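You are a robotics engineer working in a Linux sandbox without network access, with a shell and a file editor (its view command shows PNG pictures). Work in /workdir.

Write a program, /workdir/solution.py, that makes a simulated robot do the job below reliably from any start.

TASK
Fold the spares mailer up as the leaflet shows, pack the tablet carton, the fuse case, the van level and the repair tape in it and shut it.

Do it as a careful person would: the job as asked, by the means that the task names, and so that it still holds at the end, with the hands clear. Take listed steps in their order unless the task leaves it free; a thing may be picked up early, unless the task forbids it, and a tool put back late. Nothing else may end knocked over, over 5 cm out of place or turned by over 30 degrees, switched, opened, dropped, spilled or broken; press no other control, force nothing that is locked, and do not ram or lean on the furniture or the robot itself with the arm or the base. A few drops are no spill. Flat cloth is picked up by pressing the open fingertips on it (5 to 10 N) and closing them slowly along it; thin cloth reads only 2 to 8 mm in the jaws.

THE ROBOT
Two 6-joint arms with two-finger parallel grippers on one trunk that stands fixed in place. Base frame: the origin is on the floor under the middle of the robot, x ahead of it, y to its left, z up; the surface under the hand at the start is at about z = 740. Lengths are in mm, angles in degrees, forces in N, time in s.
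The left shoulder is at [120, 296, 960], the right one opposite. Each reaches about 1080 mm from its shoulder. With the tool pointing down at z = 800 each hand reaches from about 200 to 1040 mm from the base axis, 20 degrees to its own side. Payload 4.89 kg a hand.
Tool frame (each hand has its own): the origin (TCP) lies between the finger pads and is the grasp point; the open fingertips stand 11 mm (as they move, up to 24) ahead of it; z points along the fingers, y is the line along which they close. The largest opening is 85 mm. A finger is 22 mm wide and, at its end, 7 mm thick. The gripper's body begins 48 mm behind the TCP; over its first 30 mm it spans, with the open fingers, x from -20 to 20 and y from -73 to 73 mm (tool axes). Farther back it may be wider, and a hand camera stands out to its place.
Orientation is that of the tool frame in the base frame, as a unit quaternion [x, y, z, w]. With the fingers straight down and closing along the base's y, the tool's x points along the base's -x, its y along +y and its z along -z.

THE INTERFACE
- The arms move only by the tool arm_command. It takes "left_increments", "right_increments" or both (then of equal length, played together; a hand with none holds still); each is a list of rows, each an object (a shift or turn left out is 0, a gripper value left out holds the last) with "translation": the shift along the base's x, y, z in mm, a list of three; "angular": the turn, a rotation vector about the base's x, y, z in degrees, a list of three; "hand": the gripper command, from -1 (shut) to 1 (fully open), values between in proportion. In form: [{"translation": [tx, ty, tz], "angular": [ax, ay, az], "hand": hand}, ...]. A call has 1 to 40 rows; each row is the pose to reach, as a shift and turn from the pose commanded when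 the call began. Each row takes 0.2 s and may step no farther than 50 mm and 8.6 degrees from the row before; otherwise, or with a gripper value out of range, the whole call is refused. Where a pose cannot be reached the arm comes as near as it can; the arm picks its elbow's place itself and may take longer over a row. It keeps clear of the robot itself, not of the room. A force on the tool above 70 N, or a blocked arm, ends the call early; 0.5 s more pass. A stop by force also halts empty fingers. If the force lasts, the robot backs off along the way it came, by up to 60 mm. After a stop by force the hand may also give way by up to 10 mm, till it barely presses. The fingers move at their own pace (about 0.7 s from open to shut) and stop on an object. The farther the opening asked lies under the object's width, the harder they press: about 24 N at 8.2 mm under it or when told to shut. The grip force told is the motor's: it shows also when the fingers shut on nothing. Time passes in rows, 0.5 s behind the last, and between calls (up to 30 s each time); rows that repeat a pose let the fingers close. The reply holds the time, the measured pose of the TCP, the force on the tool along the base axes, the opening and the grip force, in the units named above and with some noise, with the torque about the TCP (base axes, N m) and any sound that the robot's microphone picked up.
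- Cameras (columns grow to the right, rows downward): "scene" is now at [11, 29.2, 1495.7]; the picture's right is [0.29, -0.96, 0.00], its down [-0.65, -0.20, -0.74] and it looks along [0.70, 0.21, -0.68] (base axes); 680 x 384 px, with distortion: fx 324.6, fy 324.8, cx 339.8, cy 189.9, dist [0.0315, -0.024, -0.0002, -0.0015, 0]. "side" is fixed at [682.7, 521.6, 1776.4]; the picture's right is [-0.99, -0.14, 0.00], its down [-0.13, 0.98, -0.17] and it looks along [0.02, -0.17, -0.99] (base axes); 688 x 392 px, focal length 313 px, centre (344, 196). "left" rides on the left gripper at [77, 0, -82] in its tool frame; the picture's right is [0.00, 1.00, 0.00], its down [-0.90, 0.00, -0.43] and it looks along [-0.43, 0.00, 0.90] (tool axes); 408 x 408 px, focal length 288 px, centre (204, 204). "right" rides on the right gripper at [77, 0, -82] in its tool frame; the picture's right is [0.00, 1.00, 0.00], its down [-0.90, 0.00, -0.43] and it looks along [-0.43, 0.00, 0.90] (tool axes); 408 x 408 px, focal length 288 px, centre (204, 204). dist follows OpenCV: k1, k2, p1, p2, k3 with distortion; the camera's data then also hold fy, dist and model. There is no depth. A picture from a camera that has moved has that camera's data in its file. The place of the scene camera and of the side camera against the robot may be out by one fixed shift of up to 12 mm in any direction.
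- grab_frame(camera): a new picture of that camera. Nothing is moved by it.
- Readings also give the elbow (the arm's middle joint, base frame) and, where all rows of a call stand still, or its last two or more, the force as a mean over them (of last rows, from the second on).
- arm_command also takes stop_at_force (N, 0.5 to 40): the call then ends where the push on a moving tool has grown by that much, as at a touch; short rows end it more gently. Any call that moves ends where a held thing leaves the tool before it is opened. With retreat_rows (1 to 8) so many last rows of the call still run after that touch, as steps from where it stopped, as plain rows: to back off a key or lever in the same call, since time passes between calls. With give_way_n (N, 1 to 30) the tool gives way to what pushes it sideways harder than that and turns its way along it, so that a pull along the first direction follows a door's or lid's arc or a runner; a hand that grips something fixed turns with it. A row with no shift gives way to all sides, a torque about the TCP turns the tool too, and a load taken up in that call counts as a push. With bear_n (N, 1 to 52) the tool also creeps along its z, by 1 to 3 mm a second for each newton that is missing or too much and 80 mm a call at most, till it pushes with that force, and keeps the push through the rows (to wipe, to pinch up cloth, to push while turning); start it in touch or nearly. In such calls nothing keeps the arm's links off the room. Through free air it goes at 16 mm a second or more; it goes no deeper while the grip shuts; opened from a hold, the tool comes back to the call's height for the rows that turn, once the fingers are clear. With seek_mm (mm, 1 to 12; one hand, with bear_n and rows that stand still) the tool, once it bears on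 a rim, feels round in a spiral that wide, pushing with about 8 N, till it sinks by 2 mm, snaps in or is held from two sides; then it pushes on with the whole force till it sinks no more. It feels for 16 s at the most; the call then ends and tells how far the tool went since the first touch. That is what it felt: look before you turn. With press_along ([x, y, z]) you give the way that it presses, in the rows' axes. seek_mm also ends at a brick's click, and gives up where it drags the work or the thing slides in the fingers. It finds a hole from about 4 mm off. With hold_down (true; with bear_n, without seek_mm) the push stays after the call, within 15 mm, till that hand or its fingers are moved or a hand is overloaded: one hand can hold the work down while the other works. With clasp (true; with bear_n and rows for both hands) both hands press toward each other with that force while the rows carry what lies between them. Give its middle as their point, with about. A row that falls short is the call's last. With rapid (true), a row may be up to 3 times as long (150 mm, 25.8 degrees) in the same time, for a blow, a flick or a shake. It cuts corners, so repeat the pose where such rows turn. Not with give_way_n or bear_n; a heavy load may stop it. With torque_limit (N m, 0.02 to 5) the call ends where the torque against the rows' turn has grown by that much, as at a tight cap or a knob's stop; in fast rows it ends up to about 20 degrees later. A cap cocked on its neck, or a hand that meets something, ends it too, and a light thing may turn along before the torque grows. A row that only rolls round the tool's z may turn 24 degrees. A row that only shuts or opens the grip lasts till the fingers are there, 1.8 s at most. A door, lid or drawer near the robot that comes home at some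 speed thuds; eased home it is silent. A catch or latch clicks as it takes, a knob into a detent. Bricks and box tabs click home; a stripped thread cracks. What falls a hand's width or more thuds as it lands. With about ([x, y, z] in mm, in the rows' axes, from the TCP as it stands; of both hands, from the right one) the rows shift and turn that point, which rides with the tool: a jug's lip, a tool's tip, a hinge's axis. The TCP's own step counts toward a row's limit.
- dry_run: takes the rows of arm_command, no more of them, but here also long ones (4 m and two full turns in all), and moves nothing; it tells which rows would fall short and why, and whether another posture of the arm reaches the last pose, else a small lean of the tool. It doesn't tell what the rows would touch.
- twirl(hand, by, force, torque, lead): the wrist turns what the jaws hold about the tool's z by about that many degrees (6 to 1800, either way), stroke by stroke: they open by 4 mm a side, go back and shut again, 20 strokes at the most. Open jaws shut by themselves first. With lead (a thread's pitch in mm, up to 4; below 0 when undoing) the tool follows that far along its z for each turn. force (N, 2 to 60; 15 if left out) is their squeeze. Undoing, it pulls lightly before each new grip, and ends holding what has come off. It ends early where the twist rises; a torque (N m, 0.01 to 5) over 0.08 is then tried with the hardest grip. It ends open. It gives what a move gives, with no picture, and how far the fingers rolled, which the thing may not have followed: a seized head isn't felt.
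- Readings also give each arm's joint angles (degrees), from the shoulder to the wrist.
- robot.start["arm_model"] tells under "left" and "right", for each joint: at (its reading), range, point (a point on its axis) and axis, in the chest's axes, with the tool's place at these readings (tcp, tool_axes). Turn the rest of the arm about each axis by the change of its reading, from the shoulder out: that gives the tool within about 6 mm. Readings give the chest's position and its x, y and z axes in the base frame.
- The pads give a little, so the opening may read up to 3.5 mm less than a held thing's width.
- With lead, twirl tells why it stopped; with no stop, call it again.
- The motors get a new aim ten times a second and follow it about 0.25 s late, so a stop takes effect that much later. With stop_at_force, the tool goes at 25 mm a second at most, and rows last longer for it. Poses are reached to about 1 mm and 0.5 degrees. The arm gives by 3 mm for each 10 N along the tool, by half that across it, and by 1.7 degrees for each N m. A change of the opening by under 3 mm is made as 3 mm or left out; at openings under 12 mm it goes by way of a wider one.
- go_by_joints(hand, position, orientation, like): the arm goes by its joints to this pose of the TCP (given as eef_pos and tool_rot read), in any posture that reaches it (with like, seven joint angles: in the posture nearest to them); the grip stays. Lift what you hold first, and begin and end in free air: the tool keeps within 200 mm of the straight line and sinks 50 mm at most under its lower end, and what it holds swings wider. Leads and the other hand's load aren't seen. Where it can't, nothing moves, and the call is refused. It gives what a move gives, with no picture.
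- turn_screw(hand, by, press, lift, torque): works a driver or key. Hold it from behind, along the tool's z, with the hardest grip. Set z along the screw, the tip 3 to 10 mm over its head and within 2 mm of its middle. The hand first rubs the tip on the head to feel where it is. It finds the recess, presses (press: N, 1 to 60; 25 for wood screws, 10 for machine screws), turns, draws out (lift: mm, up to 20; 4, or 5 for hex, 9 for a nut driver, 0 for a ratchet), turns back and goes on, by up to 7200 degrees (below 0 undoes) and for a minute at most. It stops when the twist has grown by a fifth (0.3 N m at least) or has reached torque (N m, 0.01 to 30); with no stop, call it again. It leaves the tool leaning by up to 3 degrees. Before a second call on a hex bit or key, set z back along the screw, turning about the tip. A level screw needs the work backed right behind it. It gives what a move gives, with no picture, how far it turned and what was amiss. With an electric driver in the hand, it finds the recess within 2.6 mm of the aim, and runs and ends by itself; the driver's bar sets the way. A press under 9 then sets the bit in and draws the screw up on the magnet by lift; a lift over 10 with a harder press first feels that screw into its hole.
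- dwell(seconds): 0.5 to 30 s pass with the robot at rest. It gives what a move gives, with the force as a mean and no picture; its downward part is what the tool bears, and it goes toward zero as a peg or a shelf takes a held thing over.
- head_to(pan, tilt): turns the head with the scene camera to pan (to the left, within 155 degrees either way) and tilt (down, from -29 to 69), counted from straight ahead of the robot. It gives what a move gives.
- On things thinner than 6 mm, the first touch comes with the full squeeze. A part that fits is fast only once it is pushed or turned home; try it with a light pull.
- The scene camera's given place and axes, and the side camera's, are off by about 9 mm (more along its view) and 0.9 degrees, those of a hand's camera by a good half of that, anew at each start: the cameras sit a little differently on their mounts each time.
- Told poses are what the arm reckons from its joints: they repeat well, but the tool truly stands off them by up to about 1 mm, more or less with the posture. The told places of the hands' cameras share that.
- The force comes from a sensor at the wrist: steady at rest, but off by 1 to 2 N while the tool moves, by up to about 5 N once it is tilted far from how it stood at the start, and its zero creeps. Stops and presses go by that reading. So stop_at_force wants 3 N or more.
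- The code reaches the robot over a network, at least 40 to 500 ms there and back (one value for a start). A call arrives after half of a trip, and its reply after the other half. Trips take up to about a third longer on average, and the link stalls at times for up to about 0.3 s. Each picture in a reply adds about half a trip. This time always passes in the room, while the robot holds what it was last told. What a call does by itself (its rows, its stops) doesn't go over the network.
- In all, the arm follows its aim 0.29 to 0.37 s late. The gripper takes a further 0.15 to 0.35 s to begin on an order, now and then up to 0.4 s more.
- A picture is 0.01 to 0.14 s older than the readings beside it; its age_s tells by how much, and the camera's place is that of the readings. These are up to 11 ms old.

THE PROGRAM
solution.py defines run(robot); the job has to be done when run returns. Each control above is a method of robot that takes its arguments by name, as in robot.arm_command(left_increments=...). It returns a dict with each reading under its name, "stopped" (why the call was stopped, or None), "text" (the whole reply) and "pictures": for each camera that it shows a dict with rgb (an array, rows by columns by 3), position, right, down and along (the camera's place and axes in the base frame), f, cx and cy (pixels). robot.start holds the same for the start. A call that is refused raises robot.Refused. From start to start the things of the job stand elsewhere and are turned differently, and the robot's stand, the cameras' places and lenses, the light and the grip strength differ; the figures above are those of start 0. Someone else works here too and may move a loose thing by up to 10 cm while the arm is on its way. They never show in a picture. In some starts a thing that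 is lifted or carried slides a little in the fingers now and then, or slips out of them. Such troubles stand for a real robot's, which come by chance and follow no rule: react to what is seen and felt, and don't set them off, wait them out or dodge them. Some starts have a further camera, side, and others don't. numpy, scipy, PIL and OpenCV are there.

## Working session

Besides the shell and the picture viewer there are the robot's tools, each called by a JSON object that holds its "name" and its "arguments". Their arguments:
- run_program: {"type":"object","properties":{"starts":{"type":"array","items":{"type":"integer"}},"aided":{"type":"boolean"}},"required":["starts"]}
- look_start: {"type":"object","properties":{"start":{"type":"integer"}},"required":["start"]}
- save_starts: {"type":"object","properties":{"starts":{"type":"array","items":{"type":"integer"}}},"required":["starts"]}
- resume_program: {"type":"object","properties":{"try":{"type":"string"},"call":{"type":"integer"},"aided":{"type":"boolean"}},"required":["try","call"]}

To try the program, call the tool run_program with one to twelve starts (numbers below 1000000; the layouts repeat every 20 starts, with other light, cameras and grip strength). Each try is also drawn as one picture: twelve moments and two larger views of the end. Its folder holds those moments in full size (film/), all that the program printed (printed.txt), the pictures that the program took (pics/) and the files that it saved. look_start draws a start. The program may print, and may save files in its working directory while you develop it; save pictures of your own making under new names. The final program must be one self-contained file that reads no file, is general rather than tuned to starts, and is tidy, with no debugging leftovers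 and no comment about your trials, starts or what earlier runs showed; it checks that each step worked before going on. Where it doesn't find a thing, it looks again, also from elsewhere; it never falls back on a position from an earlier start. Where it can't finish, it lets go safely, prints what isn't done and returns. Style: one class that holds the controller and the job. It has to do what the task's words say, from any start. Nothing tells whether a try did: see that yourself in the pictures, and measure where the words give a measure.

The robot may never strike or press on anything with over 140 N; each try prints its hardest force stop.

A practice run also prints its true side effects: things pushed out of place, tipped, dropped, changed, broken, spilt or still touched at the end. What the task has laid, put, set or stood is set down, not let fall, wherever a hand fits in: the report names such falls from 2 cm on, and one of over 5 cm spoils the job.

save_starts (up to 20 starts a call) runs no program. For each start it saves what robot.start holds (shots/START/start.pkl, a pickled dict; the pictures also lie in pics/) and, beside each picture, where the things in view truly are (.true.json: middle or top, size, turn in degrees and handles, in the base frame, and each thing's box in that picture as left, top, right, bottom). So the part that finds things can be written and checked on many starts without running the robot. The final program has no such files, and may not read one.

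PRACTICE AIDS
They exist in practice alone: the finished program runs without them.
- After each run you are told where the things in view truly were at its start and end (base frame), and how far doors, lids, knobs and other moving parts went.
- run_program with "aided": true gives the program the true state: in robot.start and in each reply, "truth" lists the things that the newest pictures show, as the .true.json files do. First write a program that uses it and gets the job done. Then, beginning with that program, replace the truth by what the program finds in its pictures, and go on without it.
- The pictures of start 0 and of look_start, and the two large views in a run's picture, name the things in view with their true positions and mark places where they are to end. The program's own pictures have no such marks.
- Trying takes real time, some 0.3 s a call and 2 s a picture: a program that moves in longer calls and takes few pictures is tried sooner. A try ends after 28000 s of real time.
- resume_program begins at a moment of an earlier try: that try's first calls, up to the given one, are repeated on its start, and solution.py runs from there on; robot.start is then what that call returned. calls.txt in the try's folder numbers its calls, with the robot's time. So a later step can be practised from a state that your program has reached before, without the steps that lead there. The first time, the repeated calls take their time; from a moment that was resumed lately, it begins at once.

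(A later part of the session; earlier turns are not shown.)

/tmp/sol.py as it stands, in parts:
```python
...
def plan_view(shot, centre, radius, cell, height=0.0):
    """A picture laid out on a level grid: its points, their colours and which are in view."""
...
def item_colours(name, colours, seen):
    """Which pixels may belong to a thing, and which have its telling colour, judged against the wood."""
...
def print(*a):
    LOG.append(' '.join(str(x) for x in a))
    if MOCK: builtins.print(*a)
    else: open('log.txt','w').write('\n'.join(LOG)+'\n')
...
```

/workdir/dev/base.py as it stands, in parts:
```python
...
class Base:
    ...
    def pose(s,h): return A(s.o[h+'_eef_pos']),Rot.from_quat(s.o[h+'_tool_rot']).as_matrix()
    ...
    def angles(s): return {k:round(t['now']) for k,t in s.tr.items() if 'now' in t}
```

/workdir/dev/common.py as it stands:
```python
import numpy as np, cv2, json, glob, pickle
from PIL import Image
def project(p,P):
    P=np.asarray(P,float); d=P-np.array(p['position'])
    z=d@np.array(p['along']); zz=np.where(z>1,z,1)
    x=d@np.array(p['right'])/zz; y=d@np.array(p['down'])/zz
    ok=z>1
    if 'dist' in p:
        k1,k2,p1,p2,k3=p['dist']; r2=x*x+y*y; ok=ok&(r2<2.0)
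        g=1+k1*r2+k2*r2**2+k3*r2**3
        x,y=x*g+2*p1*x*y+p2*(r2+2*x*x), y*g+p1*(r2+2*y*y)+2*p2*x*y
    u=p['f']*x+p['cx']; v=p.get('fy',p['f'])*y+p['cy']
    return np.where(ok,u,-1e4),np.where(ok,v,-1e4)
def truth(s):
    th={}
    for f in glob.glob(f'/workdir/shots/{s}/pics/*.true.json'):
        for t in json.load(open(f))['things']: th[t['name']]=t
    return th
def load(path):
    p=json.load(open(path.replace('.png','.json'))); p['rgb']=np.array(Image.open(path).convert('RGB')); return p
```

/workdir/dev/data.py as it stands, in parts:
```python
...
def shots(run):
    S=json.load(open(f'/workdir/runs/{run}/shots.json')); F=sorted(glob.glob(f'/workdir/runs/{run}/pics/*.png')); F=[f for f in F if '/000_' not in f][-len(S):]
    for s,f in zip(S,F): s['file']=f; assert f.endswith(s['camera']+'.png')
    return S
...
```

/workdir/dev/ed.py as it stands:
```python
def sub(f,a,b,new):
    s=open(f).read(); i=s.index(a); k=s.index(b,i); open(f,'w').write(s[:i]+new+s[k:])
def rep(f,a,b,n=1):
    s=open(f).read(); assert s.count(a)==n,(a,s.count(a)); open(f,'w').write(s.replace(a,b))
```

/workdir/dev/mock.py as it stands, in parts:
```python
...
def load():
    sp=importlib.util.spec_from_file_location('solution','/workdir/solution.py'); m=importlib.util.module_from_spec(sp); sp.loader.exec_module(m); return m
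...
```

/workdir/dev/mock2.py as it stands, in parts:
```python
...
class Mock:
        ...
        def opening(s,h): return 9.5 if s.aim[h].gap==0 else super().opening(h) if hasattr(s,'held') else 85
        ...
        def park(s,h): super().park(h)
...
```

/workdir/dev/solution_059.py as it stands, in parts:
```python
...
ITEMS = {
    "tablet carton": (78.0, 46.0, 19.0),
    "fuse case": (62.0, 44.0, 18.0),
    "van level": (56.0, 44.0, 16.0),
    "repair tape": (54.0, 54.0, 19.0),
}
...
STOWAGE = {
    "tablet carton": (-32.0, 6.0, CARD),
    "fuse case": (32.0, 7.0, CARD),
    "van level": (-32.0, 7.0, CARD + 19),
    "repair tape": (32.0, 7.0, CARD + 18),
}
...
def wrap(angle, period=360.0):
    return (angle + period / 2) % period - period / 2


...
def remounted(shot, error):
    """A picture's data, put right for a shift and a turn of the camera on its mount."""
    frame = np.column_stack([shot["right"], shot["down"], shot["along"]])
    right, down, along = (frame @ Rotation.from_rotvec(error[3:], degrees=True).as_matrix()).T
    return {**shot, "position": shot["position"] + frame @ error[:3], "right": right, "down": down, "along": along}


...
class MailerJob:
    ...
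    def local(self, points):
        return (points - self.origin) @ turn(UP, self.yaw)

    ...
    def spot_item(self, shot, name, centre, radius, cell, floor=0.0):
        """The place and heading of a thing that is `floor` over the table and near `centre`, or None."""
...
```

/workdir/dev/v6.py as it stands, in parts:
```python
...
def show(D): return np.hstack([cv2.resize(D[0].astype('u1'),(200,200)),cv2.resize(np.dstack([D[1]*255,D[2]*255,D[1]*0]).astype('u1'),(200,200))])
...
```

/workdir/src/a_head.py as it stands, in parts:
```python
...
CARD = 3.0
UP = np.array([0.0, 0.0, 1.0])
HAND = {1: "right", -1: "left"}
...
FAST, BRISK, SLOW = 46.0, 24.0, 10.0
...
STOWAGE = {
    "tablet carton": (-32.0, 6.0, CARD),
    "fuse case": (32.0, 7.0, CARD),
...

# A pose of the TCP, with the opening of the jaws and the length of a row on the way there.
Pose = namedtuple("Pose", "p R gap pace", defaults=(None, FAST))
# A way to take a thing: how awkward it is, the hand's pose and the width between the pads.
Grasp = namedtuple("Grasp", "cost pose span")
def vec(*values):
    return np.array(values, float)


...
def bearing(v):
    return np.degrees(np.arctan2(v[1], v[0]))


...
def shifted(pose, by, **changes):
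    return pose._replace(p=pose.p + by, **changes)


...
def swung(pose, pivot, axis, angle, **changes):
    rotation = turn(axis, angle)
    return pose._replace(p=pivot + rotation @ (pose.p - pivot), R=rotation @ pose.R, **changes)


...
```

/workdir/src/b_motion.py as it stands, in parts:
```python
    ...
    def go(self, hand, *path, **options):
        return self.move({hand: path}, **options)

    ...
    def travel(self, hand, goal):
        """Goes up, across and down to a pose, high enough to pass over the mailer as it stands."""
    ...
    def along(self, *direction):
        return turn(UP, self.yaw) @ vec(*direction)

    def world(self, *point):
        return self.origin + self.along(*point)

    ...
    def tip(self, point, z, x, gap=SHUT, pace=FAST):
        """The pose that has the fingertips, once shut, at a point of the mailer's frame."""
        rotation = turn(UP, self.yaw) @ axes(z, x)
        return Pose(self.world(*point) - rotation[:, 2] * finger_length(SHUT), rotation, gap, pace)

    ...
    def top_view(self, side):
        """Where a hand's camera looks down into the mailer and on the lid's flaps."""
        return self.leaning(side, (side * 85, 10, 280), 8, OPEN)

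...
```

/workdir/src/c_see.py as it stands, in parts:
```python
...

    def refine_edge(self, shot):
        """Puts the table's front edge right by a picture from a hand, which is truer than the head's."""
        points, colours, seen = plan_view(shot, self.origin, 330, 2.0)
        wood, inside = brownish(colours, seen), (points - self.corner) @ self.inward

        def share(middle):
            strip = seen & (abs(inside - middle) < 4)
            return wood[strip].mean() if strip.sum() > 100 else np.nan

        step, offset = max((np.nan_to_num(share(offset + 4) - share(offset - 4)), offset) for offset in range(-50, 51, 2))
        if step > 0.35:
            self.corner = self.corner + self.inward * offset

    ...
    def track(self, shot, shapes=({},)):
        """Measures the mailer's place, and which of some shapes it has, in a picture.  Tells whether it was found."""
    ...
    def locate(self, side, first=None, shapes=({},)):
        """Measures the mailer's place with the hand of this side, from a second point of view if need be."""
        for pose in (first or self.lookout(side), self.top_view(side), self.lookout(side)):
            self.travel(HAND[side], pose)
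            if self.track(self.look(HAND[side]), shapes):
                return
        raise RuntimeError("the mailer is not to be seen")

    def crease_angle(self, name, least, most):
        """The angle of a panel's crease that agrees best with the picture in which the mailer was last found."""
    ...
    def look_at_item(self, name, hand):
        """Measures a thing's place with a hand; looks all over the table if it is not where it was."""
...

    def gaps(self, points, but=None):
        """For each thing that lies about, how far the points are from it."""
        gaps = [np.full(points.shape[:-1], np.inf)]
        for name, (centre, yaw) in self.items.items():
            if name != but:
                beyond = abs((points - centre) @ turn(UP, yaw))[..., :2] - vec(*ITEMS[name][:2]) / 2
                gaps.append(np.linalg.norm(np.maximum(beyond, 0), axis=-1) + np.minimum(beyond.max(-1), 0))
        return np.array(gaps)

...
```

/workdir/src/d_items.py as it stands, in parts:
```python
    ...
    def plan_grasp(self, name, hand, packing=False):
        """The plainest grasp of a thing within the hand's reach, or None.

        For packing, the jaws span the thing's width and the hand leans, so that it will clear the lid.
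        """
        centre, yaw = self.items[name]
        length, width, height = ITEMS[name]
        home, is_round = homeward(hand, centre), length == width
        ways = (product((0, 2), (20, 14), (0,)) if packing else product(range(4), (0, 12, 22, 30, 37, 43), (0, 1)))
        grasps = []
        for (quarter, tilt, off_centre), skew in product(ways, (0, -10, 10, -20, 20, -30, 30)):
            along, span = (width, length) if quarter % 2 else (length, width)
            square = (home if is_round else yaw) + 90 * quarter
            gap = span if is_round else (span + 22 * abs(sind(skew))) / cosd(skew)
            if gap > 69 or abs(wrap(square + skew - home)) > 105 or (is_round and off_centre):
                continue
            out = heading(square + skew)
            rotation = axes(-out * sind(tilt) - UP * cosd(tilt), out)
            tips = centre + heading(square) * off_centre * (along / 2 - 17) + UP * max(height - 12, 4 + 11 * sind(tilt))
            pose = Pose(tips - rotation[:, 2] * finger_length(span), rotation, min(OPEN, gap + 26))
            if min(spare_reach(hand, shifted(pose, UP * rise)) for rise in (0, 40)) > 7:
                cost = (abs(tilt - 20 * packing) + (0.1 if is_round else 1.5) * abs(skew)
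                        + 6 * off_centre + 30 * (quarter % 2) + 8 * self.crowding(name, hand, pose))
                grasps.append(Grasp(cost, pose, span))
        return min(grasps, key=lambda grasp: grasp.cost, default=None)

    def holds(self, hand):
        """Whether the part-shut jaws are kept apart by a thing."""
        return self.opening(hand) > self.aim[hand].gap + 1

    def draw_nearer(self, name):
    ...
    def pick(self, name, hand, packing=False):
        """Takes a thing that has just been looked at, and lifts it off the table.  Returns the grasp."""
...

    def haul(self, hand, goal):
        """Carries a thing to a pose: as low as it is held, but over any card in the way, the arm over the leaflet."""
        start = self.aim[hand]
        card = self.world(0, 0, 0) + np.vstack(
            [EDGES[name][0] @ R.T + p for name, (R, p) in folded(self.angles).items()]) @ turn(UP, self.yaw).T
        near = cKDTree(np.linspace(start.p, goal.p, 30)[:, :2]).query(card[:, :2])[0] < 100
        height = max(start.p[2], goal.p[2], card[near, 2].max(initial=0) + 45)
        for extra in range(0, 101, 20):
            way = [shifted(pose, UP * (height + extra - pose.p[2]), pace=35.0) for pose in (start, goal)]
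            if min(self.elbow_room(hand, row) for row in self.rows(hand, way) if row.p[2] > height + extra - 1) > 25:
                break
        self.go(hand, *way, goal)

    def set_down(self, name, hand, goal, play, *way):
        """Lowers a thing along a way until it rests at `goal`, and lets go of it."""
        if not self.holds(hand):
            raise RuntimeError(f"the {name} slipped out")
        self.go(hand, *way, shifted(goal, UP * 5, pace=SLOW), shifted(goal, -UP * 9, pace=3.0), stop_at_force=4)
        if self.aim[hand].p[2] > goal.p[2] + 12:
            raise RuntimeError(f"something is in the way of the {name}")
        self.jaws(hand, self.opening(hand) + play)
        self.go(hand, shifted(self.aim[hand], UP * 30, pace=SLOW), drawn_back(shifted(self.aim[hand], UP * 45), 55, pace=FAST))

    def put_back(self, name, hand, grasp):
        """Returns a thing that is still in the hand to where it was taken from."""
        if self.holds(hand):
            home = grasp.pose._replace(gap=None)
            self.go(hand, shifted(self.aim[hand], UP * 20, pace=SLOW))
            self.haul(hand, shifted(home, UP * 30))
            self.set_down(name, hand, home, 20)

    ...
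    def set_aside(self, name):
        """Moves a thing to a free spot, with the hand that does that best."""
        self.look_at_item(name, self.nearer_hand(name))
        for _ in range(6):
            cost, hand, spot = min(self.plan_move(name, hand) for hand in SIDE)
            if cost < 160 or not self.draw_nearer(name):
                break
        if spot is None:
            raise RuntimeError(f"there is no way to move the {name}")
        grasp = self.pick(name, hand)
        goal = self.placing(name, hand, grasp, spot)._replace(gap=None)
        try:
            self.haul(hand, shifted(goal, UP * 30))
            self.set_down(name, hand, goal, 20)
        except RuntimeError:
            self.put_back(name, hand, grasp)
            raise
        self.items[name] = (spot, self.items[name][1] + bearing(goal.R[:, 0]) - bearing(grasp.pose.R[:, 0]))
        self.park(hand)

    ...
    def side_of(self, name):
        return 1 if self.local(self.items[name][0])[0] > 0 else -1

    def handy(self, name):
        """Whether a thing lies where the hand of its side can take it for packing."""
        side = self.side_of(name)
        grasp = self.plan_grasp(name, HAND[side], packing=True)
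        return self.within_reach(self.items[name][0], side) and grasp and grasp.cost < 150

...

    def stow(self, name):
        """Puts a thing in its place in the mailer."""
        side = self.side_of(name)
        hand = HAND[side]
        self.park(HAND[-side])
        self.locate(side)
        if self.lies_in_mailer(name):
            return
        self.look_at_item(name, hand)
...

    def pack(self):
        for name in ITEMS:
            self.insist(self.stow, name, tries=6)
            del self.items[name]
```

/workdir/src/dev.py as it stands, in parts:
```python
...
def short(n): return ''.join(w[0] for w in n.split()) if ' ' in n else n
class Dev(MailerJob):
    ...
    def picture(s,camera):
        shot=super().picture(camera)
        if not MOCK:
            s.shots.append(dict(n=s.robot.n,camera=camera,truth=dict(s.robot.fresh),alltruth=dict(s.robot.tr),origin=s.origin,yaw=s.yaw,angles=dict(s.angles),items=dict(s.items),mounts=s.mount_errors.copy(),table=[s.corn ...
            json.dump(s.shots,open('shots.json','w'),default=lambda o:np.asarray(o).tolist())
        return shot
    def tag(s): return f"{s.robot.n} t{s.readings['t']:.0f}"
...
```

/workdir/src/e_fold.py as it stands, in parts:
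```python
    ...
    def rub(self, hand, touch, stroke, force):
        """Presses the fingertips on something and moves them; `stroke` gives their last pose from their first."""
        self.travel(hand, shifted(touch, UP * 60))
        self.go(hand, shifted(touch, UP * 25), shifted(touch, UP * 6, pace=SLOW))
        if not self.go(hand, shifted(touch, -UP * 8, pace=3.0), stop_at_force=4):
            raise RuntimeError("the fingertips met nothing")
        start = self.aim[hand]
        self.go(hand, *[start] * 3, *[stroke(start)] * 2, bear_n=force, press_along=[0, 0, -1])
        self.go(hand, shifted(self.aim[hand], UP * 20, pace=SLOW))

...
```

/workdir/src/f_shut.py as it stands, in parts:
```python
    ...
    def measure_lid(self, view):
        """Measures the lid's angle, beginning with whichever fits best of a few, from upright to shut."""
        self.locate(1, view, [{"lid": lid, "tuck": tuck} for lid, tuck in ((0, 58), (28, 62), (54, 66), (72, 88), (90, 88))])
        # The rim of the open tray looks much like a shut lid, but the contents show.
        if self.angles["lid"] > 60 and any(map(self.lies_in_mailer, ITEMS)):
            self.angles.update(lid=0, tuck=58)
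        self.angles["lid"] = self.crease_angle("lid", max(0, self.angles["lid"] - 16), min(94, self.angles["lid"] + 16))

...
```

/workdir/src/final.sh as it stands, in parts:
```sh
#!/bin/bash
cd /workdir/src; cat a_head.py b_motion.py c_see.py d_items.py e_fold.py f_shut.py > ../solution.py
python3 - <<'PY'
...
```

```bash
cd /workdir/runs; python3 - <<'EOF'
import glob,re,numpy as np
n=0
for f in sorted(glob.glob('*/log.txt')):
    if int(f[:3])<31: continue
    for l in open(f):
        m=re.match(r'(\d+) t\d+ hold (\w+) seen \[(.*?)\] true \[(.*?)\]',l)
        if m:
            s=np.array(m.group(3).split(),float); t=np.array(m.group(4).split(),float); n+=1
            if np.linalg.norm(s)>0 or np.linalg.norm(t)>4.5: print(f[:12],m.group(1),m.group(2),s,t)
print(n)
EOF
cd ../dev; python3 crop.py 060_start229 right 255 255 1 408; cat crop.py | head -20
```

```text
031_start84/ 307 vl [0. 0.] [-120.3  108.7  -30.2]
032_start102 292 vl [0. 0.] [ 5.   0.1 -0.5]
032_start102 316 rt [0. 0.] [ 5.4  0.2 -0.2]
032_start109 245 tc [0. 0.] [ 4.5 -0.3 -0.3]
032_start109 294 vl [0. 0.] [6.1 0.3 0.2]
034_start121 282 fc [0. 0.] [ 2.9  0.3 -6.9]
034_start135 322 rt [-5.1  0.7] [ 1.7  0.3 -0.5]
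034_start138 324 rt [-5.1  1. ] [ 0.6  0.2 -0.8]
044_start146 343 rt [-6.7 -0.2] [ 3.  -0.1 -0.5]
044_start149 297 vl [-5.8  2.7] [2.  0.6 1. ]
044_start149 320 rt [-5.5  2.5] [ 5.1 -0.1  0.4]
044_start151 328 vl [0. 0.] [ 4.8 -0.1 -0.1]
060_start225 291 vl [0. 0.] [ 4.9 -0.  -0.6]
060_start226 329 rt [-7.8 -3.8] [ 3.6 -0.2 -1.9]
060_start227 294 vl [0. 0.] [288.5  65.7 -30.5]
060_start229 255 tc [11.2  5.2] [-0.1 -0.1 -1.1]
170
1
import json,glob,sys,numpy as np,cv2
from PIL import Image
from common import *
run=sys.argv[1]; cam=sys.argv[2]; a,b=int(sys.argv[3]),int(sys.argv[4]); cols=int(sys.argv[5]); Z=int(sys.argv[6]) if len(sys.argv)>6 else 320
S=json.load(open(f'../runs/{run}/shots.json')); F=[f for f in sorted(glob.glob(f'../runs/{run}/pics/*.png'))]
F=F[-len(S):]
out=[]
for s,f in zip(S,F):
    if not(a<=s['n']<=b) or s['camera'] not in cam: continue
    p=load(f); im=p['rgb']
    if s['camera']=='scene' and s['origin']:
        u,v=project(p,np.array(s['origin'])+(0,0,110)); W=75; K=Z/2/W
        im=cv2.warpAffine(im,np.array([[K,0,K*(W-u+.5)],[0,K,K*(W-v+.5)]],float),(Z,Z),flags=cv2.INTER_CUBIC)
    else: im=cv2.resize(im,(Z,Z),interpolation=cv2.INTER_AREA)
    im=np.clip(255*(im/255.)**.8,0,255).astype('u1'); cv2.putText(im,str(s['n']),(3,14),0,.5,(255,255,0),1)
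    out.append(im)
while len(out)%cols: out.append(out[0]*0)
Image.fromarray(np.vstack([np.hstack(out[i:i+cols]) for i in range(0,len(out),cols)])).save('/tmp/m.png'); print(len(out))
```

```bash
cd /workdir/dev; python3 - <<'EOF'
import json,glob,numpy as np
from PIL import Image,ImageDraw
L=[('060_start229',255),('060_start226',329),('044_start149',297),('044_start149',320),('032_start109',294),('034_start121',282),('060_start225',291),('060_start224',None)]
M=Image.new('RGB',(330*4,660))
for i,(r,n) in enumerate(L):
    S=json.load(open(f'../runs/{r}/shots.json')); F=sorted(glob.glob(f'../runs/{r}/pics/*.png'))[-len(S):]
    c=[(s,f) for s,f in zip(S,F) if 'hold_of' in s['caller'] and (n is None or abs(s['n']-n)<2)]
    s,f=c[-1]; im=Image.open(f).convert('RGB').resize((330,330)); ImageDraw.Draw(im).text((3,3),f'{r} {n}',fill=(255,255,0)); M.paste(im,(i%4*330,i//4*330))
    print(r,n,{k:(v.get('tilt'),v.get('yaw')) for k,v in s['truth'].items() if v.get('centre',[0,0,0])[2]>765 and k in s['items']})
M.save('/tmp/m.png')
EOF
```

```text
060_start229 255 {'tablet carton': (0, -179.0)}
060_start226 329 {'repair tape': (0, 4.0)}
044_start149 297 {'van level': (1, -2.0)}
044_start149 320 {'repair tape': (1, -16.0)}
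032_start109 294 {'van level': (0, 0.0)}
034_start121 282 {'fuse case': (5, 1.0)}
060_start225 291 {'van level': (0, 0.0)}
060_start224 None {'repair tape': (0, -32.0)}
```

View /tmp/m.png

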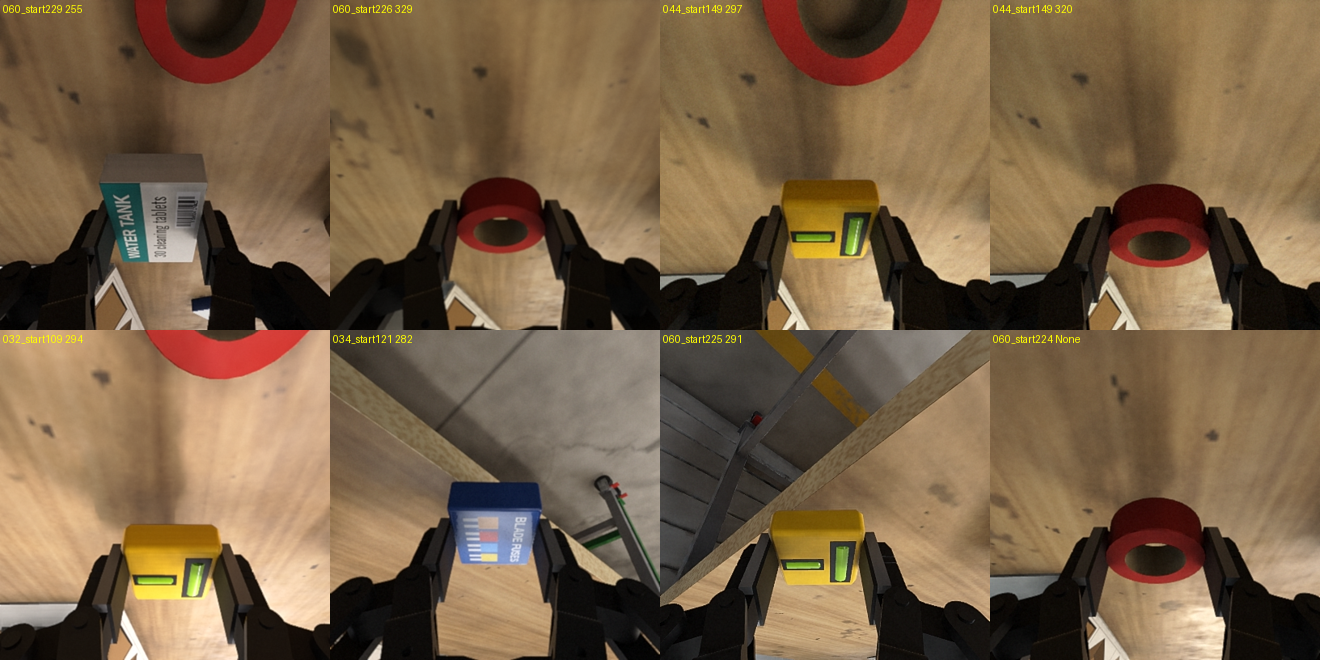

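```bash
cd /workdir/runs; python3 - <<'EOF'
import glob,re,numpy as np,collections
D=collections.defaultdict(list)
for f in sorted(glob.glob('*/log.txt')):
    if int(f[:3])<31: continue
    for l in open(f):
        m=re.match(r'(\d+) t\d+ hold (\w+) seen .*L \[.*?\] ([\d.]+) R \[.*?\] ([\d.]+) ([\d.]+)',l)
        if m: D[m.group(2)].append((min(float(m.group(3)),float(m.group(4))),float(m.group(5))))
for k,v in D.items():
    v=np.array(v); print(k,len(v),'open',np.percentile(v[:,0],[0,3,10,50,100]),'force',np.percentile(v[:,1],[0,3,10,50,100]))
EOF
cd ../dev; cat common.py | head -30; cat > t_tray.py <<'EOF'
import json,glob,sys,numpy as np
exec(open('/workdir/dev/solution_059.py').read())
from PIL import Image
def load(f):
    d=json.load(open(f.replace('.png','.json'))); d['rgb']=np.array(Image.open(f).convert('RGB')); d['position']=np.array(d['position'],float); return d
np.set_printoptions(suppress=True,precision=1)
R={}
for d in sorted(glob.glob('../runs/0[346]*_start*')):
    try: S=json.load(open(d+'/shots.json'))
    except Exception: continue
    F=sorted(glob.glob(d+'/pics/*.png'))[-len(S):]
    for k,(s,f) in enumerate(zip(S,F)):
        if s['caller'][:3]==['look','locate','stow'] and s['truth'] and s['items']:
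            name=list(s['items'])[0]; name=[n for n in ITEMS if n in s['items']][0]
            t=s['alltruth'].get(name)
            j=MailerJob.__new__(MailerJob); j.corner,j.edge,j.inward,j.depth,j.workplace=[np.array(x) for x in s['table']]
            j.origin=np.array(s['origin']); j.yaw=s['yaw']
            if abs(j.local(np.array(t['centre']))[:2]).max()>70: continue
            shot=remounted(load(f),np.array(s['mounts'][s['camera']]))
            p=j.spot_item(shot,name,j.origin,100,0.8,STOWAGE[name][2])
            R.setdefault(name,[]).append((d[8:],s['n'],None if p is None else np.r_[(p[0]-t['centre'])[:2],wrap(p[1]-t['yaw'],180)]))
for n,v in R.items():
    e=np.array([x[2] for x in v if x[2] is not None]); print(n,len(v),'missed',[x[:2] for x in v if x[2] is None][:6],sum(x[2] is None for x in v),'mean',e.mean(0),'max',abs(e).max(0))
EOF
python3 t_tray.py
```

```text
tc 54 open [44.6 45.1 45.1 45.2 48.4] force [18.6   19.054 20.49  29.65  43.7  ]
fc 54 open [43.9 43.9 43.9 44.  44.1] force [18.1   20.613 21.46  30.65  44.5  ]
vl 56 open [34.8   40.715 43.9   44.    44.1  ] force [ 0.   10.53 17.7  30.35 44.2 ]
rt 54 open [48.7   48.859 49.2   49.7   50.7  ] force [ 5.2    5.518  6.33   8.    11.1  ]
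import numpy as np, cv2, json, glob, pickle
from PIL import Image
def project(p,P):
    P=np.asarray(P,float); d=P-np.array(p['position'])
    z=d@np.array(p['along']); zz=np.where(z>1,z,1)
    x=d@np.array(p['right'])/zz; y=d@np.array(p['down'])/zz
    ok=z>1
    if 'dist' in p:
        k1,k2,p1,p2,k3=p['dist']; r2=x*x+y*y; ok=ok&(r2<2.0)
        g=1+k1*r2+k2*r2**2+k3*r2**3
        x,y=x*g+2*p1*x*y+p2*(r2+2*x*x), y*g+p1*(r2+2*y*y)+2*p2*x*y
    u=p['f']*x+p['cx']; v=p.get('fy',p['f'])*y+p['cy']
    return np.where(ok,u,-1e4),np.where(ok,v,-1e4)
def truth(s):
    th={}
    for f in glob.glob(f'/workdir/shots/{s}/pics/*.true.json'):
        for t in json.load(open(f))['things']: th[t['name']]=t
    return th
def load(path):
    p=json.load(open(path.replace('.png','.json'))); p['rgb']=np.array(Image.open(path).convert('RGB')); return p
tablet carton 42 missed [] 0 mean [ 0.6 -0.4 -0.1] max [2.7 3.  1.5]
fuse case 42 missed [] 0 mean [ 0.7  0.1 -0. ] max [2.2 2.9 1. ]
van level 42 missed [] 0 mean [0.4 1.9 0. ] max [3.2 4.8 2.2]
repair tape 42 missed [] 0 mean [  0.6   1.  -13.2] max [ 2.3  3.3 88. ]
```

```bash
cd /workdir/dev; python3 - <<'EOF'
s=open('t_tray.py').read()
a=s.index("            p=j.spot_item"); b=s.index("for n,v in R.items()")
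s=s[:a]+'''            length, width, height = ITEMS[name]
            points, colours, seen = plan_view(shot, j.origin, 150, 1.0, STOWAGE[name][2] + height)
            points=j.local(points); inside=(abs(points[..., :2]) < (90, 55)).all(2)
            body,key=item_colours(name,colours,seen)
            body=ndimage.binary_propagation(ndimage.binary_opening(key&inside,iterations=2),mask=ndimage.binary_closing(body&inside,iterations=2))
            P=points[body][:,:2]; T=j.local(np.array(t['centre']))[:2]
            c=np.percentile(P,(3,97),axis=0).mean(0)
            R.setdefault(name,[]).append((d[8:],s['n'],np.r_[c-T,P.mean(0)-T,c-STOWAGE[name][:2],T-STOWAGE[name][:2]]))
'''+s[b:]
open('t_tray2.py','w').write(s)
EOF
python3 t_tray2.py
```

```text
tablet carton 42 missed [] 0 mean [ 0.1 -0.3  0.1 -0.3 -0.8 -0.6 -0.8 -0.3] max [ 4.4  2.1  4.3  2.2  5.6 10.6  5.  10.7]
fuse case 42 missed [] 0 mean [-1.6 -0.5 -1.7 -0.7 -1.4  0.7  0.2  1.2] max [3.5 2.3 3.8 2.8 4.  3.7 2.4 4.2]
van level 42 missed [] 0 mean [ 1.1 -1.1  1.6 -1.1  1.   1.2 -0.1  2.3] max [3.7 3.1 4.6 3.6 3.7 6.  2.  7.1]
repair tape 42 missed [] 0 mean [-0.2 -0.6 -0.  -1.  -0.5  1.2 -0.3  1.8] max [ 5.8  2.3  4.1  2.8  6.6 10.7  4.3 12.2]
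```

```bash
cd /workdir/runs; python3 - <<'EOF'
import glob,re,numpy as np
T=[];K=[]
for f in sorted(glob.glob('0[346]*/log.txt')):
    L=open(f).read().split('\n')
    for a,b in zip(L,L[1:]):
        m=re.search(r'track \w True ([\d.]+) moved \d+ off \[(.*?)\] (-?[\d.]+)',a)
        if m and int(a.split()[0])>225:
            v=[float(m.group(1)),*map(float,m.group(2).split()),float(m.group(3))]
            if re.search(r' in \w\w True',b): T.append(v)
            elif ' sight ' in b: K.append(v)
np.set_printoptions(precision=2,suppress=True)
for n,v in(('top',T),('lookout',K)):
    v=np.array(v); print(n,len(v),v.mean(0),v.std(0),abs(v).max(0),v[:,0].min())
EOF
cd ../src; grep -n "lies_in_mailer\|hold_of\|\.rub(" *.py ../dev/mock*.py
```

```text
top 168 [ 0.31  0.13 -1.41 -0.22] [0.02 0.99 1.33 0.44] [0.36 2.6  4.4  1.1 ] 0.24
lookout 163 [ 0.29  0.15  0.36 -0.  ] [0.03 0.99 0.91 0.34] [0.35 2.9  2.3  0.8 ] 0.24
c_see.py:276:    def lies_in_mailer(self, name):
d_items.py:55:                self.rub(hand, touch, lambda pose: shifted(pose, home * stroke, pace=5.0), 4)
d_items.py:208:        if self.lies_in_mailer(name):
d_items.py:223:            centre = self.hold_of(name, hand, centre - facing.p)
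d_items.py:232:        if not self.lies_in_mailer(name):
d_items.py:235:    def hold_of(self, name, hand, expected):
dev.py:63:    def hold_of(s,name,hand,e):
dev.py:64:        r=super().hold_of(name,hand,e); t=s.robot.tr.get(name)
dev.py:66:    def lies_in_mailer(s,name):
dev.py:67:        r=super().lies_in_mailer(name); t=s.robot.tr.get(name)
e_fold.py:27:            self.rub("left", touch, lambda pose: swung(pose, pose.p, UP, angle / 0.9, pace=8.0), 24)
e_fold.py:36:            self.rub("left", fingertip_on("left", spot, 30), lambda pose: shifted(pose, shift / 0.54, pace=6.0), 6)
f_shut.py:76:        if self.angles["lid"] > 60 and any(map(self.lies_in_mailer, ITEMS)):
../dev/mock2.py:128:        def hold_of(s,n,h,e): s.look(h); return e
../dev/mock2.py:129:        def lies_in_mailer(s,n): s.inn=not getattr(s,'inn',True); return s.inn and bool(s.items)
../dev/mock2.py:147:        def rub(s,*a): s.rubbed=a[0]; super().rub(*a)
```

```bash
cd /workdir/src; PYTHONPATH=../dev python3 - <<'EOF'
from ed import *
sub('c_see.py','    def lies_in_mailer','    def gaps','''    def place_in_mailer(self, name):
        """Where a thing shows inside the mailer's walls, in the picture in which that was last found, or None."""
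        length, width, height = ITEMS[name]
        points, colours, seen = plan_view(self.view, self.origin, 150, 1.0, STOWAGE[name][2] + height)
        points = self.local(points)[..., :2]
        body, key = (shown & (abs(points) < (90, 55)).all(2) for shown in item_colours(name, colours, seen))
        core = ndimage.binary_opening(key, iterations=2)
        if core.sum() < 0.1 * length * width:
            return None
        return points[ndimage.binary_propagation(core, mask=ndimage.binary_closing(body, iterations=2))].mean(0)

''')
sub('d_items.py','    def stow(self, name):','    def pack(self):','''    def carry_in(self, name, side):
        """Takes a thing from the table and sets it down in its place in the mailer."""
        hand = HAND[side]
        self.look_at_item(name, hand)
        if not self.handy(name):
            self.set_aside(name)
            raise RuntimeError(f"the {name} had to be moved first")
        if self.side_of(name) != side:
            raise RuntimeError(f"the {name} lies on the other side now")
        grasp = self.pick(name, hand, packing=True)
        centre = self.items[name][0]
        facing = swung(grasp.pose, centre, UP, self.yaw - 90 - bearing(grasp.pose.R[:, 0]), gap=None)
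        goal = shifted(facing, self.world(*STOWAGE[name]) - centre)
        above = shifted(goal, self.along(0, -14, 74 - STOWAGE[name][2]), pace=35.0)
        try:
            if self.local(centre)[1] > 140:
                self.haul(name, hand, shifted(grasp.pose, self.world(side * 245, 140, 30) - centre, gap=None))
            self.haul(name, hand, shifted(facing, self.world(side * 245, -10, 30) - centre))
            self.go(hand, shifted(self.aim[hand], UP * 44, pace=BRISK), above, above)
            self.set_down(name, hand, goal, 7, shifted(goal, UP * 25, pace=SLOW))
        except RuntimeError:
            self.put_back(name, hand, grasp)
            raise

    def stow(self, name):
        """Puts a thing in the mailer; if it comes to lie askew there, the fingertips draw it to its place."""
        side = self.side_of(name)
        self.park(HAND[-side])
        self.locate(side, self.top_view(side))
        if self.place_in_mailer(name) is None:
            self.carry_in(name, side)
        for _ in range(5):
            self.locate(side, self.top_view(side))
            place = self.place_in_mailer(name)
            if place is None:
                raise RuntimeError(f"the {name} does not show in the mailer")
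            astray = STOWAGE[name][:2] - place
            if (abs(astray) < (8, 13)).all():
                return
            touch = self.tip((*place, 15), (place[0] / 250, 0.3 + place[1] / 150, -1), (0, -1, 0))
            self.rub(HAND[side], touch, lambda pose: shifted(pose, self.along(*astray, 0), pace=5.0), 4, doubt=60)

''')
rep('d_items.py','''        """Whether the part-shut jaws are kept apart by a thing."""
        return self.opening(hand) > self.aim[hand].gap + 1
''','''        """Whether the part-shut jaws press on a thing."""
        return self.readings[hand + "_grasp_force"] > 2.5

    def check_hold(self, name, hand):
        if not self.holds(hand):
            raise RuntimeError(f"the {name} slipped out")
''',1)
rep('d_items.py','def haul(self, hand, goal):','def haul(self, name, hand, goal):',1)
rep('d_items.py','''        self.go(hand, *way, goal)

''','''        self.go(hand, *way, goal)
        self.check_hold(name, hand)

''',1)
rep('d_items.py','''        if not self.holds(hand):
            raise RuntimeError(f"the {name} slipped out")
        self.go(hand, *way, shifted(goal, UP * 5, pace=SLOW), shifted(goal, -UP * 9, pace=3.0), stop_at_force=4)
''','''        self.check_hold(name, hand)
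        self.go(hand, *way, shifted(goal, UP * 5, pace=SLOW), shifted(goal, -UP * 9, pace=3.0), stop_at_force=4)
        self.check_hold(name, hand)
''',1)
rep('d_items.py','self.haul(hand, shifted(home','self.haul(name, hand, shifted(home',1)
rep('d_items.py','self.haul(hand, shifted(goal','self.haul(name, hand, shifted(goal',1)
sub('e_fold.py','    def rub(','        if not self.go(hand, shifted(touch, -UP * 8','''    def rub(self, hand, touch, stroke, force, doubt=6):
        """Presses the fingertips on something, which may be `doubt` higher than thought, and moves them.

        `stroke` gives their last pose from their first.
        """
        self.travel(hand, shifted(touch, UP * (doubt + 54)))
        self.go(hand, shifted(touch, UP * (doubt + 19)), shifted(touch, UP * doubt, pace=SLOW))
''')
sub('f_shut.py','''        self.locate(1, view, [{"lid"''','''        self.angles["lid"] = self.crease_angle("lid"''','''        shapes = [{"lid": lid, "tuck": tuck} for lid, tuck in ((0, 58), (28, 66), (54, 72), (72, 88), (90, 88))]
        self.locate(1, view, shapes)
        # The rim of the open tray looks much like a shut lid, but the contents show.
        if self.angles["lid"] > 60 and any(self.place_in_mailer(name) is not None for name in ITEMS):
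            self.track(self.view, shapes[:3])
''')
sub('a_head.py','    "tablet carton": (-32.0','}\n\n# A pose','''    "tablet carton": (-32.0, 5.0, CARD),
    "fuse case": (32.0, 5.0, CARD),
    "van level": (-32.0, 5.0, CARD + 19),
    "repair tape": (32.0, 5.0, CARD + 18),
''')
sub('dev.py','    def hold_of','    def refine_edge','''    def place_in_mailer(s,name):
        r=super().place_in_mailer(name); t=s.robot.tr.get(name)
        if r is not None: print(s.tag(),'in',short(name),r,*([s.local(vec(*t['centre'])),'yaw',round(wrap(t['yaw']-s.yaw-90,180)),'tilt',t['tilt']] if t else []))
        return r
''')
EOF
sed -n 120,150p ../dev/mock2.py | cut -c1-220; cat ../dev/mall.sh; grep -n "set_down" ../runs/060*/log.txt | head -3
```

```text
        def search_mailer(s,*a): M=s.robot.T['spares mailer']; return A(*M['centre'][:2],740),M['yaw']
        def track(s,shot,shapes=0):
            s.view=shot
            if shapes and len(shapes)>1: s.angles.update(shapes[-1])
            return True
        def crease_angle(s,n,*a): return s.angles[n]
        def spot_item(s,shot,n,*a): t=s.robot.T[n]; return A(*t['centre'][:2],740),t['yaw']
        def sight(s,*a): return True
        def hold_of(s,n,h,e): s.look(h); return e
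        def lies_in_mailer(s,n): s.inn=not getattr(s,'inn',True); return s.inn and bool(s.items)
        def holds(s,h): return True
        def jaws(s,h,g): s.held[h]=False; super().jaws(h,g)
        def pinch(s,h,w): s.jaws(h,0.); s.held[h]=True
        def pinches(s,h): return s.held.get(h)
        def opening(s,h): return 9.5 if s.aim[h].gap==0 else super().opening(h) if hasattr(s,'held') else 85
        def latch_side_wall(s,side): s.held[m.HAND[side]]=True; super().latch_side_wall(side)
        def take_readings(s,r): s.readings=r; s.clicks=2
        def look_at_item(s,n,h): s.handling=n; super().look_at_item(n,h)
        def park(s,h): super().park(h)
        def fold_ear(s,*a): s.handling=None; super().fold_ear(*a)
        def pick(s,n,h,packing=False):
            g=super().pick(n,h,packing); s.last='%s%.0f/c%.0f'%(h[0],np.degrees(np.arccos(-g.pose.R[2,2])),g.cost)
            if packing and g.cost>10: out.append(f'pack {m.short(n)} {s.last}')
            return g
        def set_aside(s,n):
            super().set_aside(n); out.append(f'{m.short(n)} {s.last}->{s.items[n][0][:2].astype(int)}'); s.robot.spots[n]=s.items[n]
        def find_blank(s): s.handling=None; super().find_blank()
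        def rub(s,*a): s.rubbed=a[0]; super().rub(*a)
        def twist(s,a):
            s.rubbed=0; super().twist(a)
            if s.rubbed: out.append('twist %.0f clear %.0f'%(a,s.clearance(m.swept([(s.origin,s.yaw)]))))
(python3 mock2.py 1 0 1 2 3 4 5 6 7 8 9 > /tmp/m1.txt 2>&1) & python3 mock2.py 1 10 11 12 13 14 15 16 17 18 19 > /tmp/m2.txt 2>&1; wait; cat /tmp/m1.txt /tmp/m2.txt | grep -v "The mailer is folded" | cut -c1-300
../runs/060_start224/log.txt:11:68 t104 set_down['van level', 'left', 20]   | L [ 0. -0. -1.] 63.9 R [ 0. -0.  0.] 85.2
../runs/060_start224/log.txt:31:137 t272 set_down['tablet carton', 'left', 20]   | L [-0.  1. -0.] 65.1 R [-0.  0.  0.] 85.2
../runs/060_start224/log.txt:35:152 t302 set_down['fuse case', 'left', 20]   | L [-1.  1. -0.] 63.9 R [ 0.  0. -1.] 85.2
```

```bash
cd /workdir; ls; ls src dev | head -100; cmp solution.py dev/solution_059.py && echo same; wc -l src/*.py solution.py
```

```text
dev
pics
runs
shots
solution.py
src
start0
sum.py
dev:
aid.py
base.py
common.py
crop.py
data.py
e1.py
e2.py
e3.py
e4.py
e5.py
ed.py
ends.py
ev.sh
fold.py
g1.py
g2.py
g3.py
geo.py
head.py
helpers.py
init.py
k1.py
k2.py
k3.py
k4.py
lay.py
mall.sh
mk.sh
mkres.py
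mock.py
mock2.py
mont.py
motion.py
ortho.py
ov.py
pack.py
r1.py
r2.py
r3.py
r4.py
r_survey.py
see0.py
see1.py
see2.py
shut.py
solution_059.py
src_bak_044
src_bak_058
t1.py
t_tray.py
t_tray2.py
tables.pkl
top.py
v1.py
v2.py
v3.py
v4.py
v5.py
v6.py

src:
a_head.py
b_motion.py
c_see.py
d_items.py
dev.py
e_fold.py
f_shut.py
final.sh
mk.sh
same
   350 src/a_head.py
   147 src/b_motion.py
   334 src/c_see.py
   253 src/d_items.py
    82 src/dev.py
   328 src/e_fold.py
   166 src/f_shut.py
  1564 solution.py
  3224 total
```

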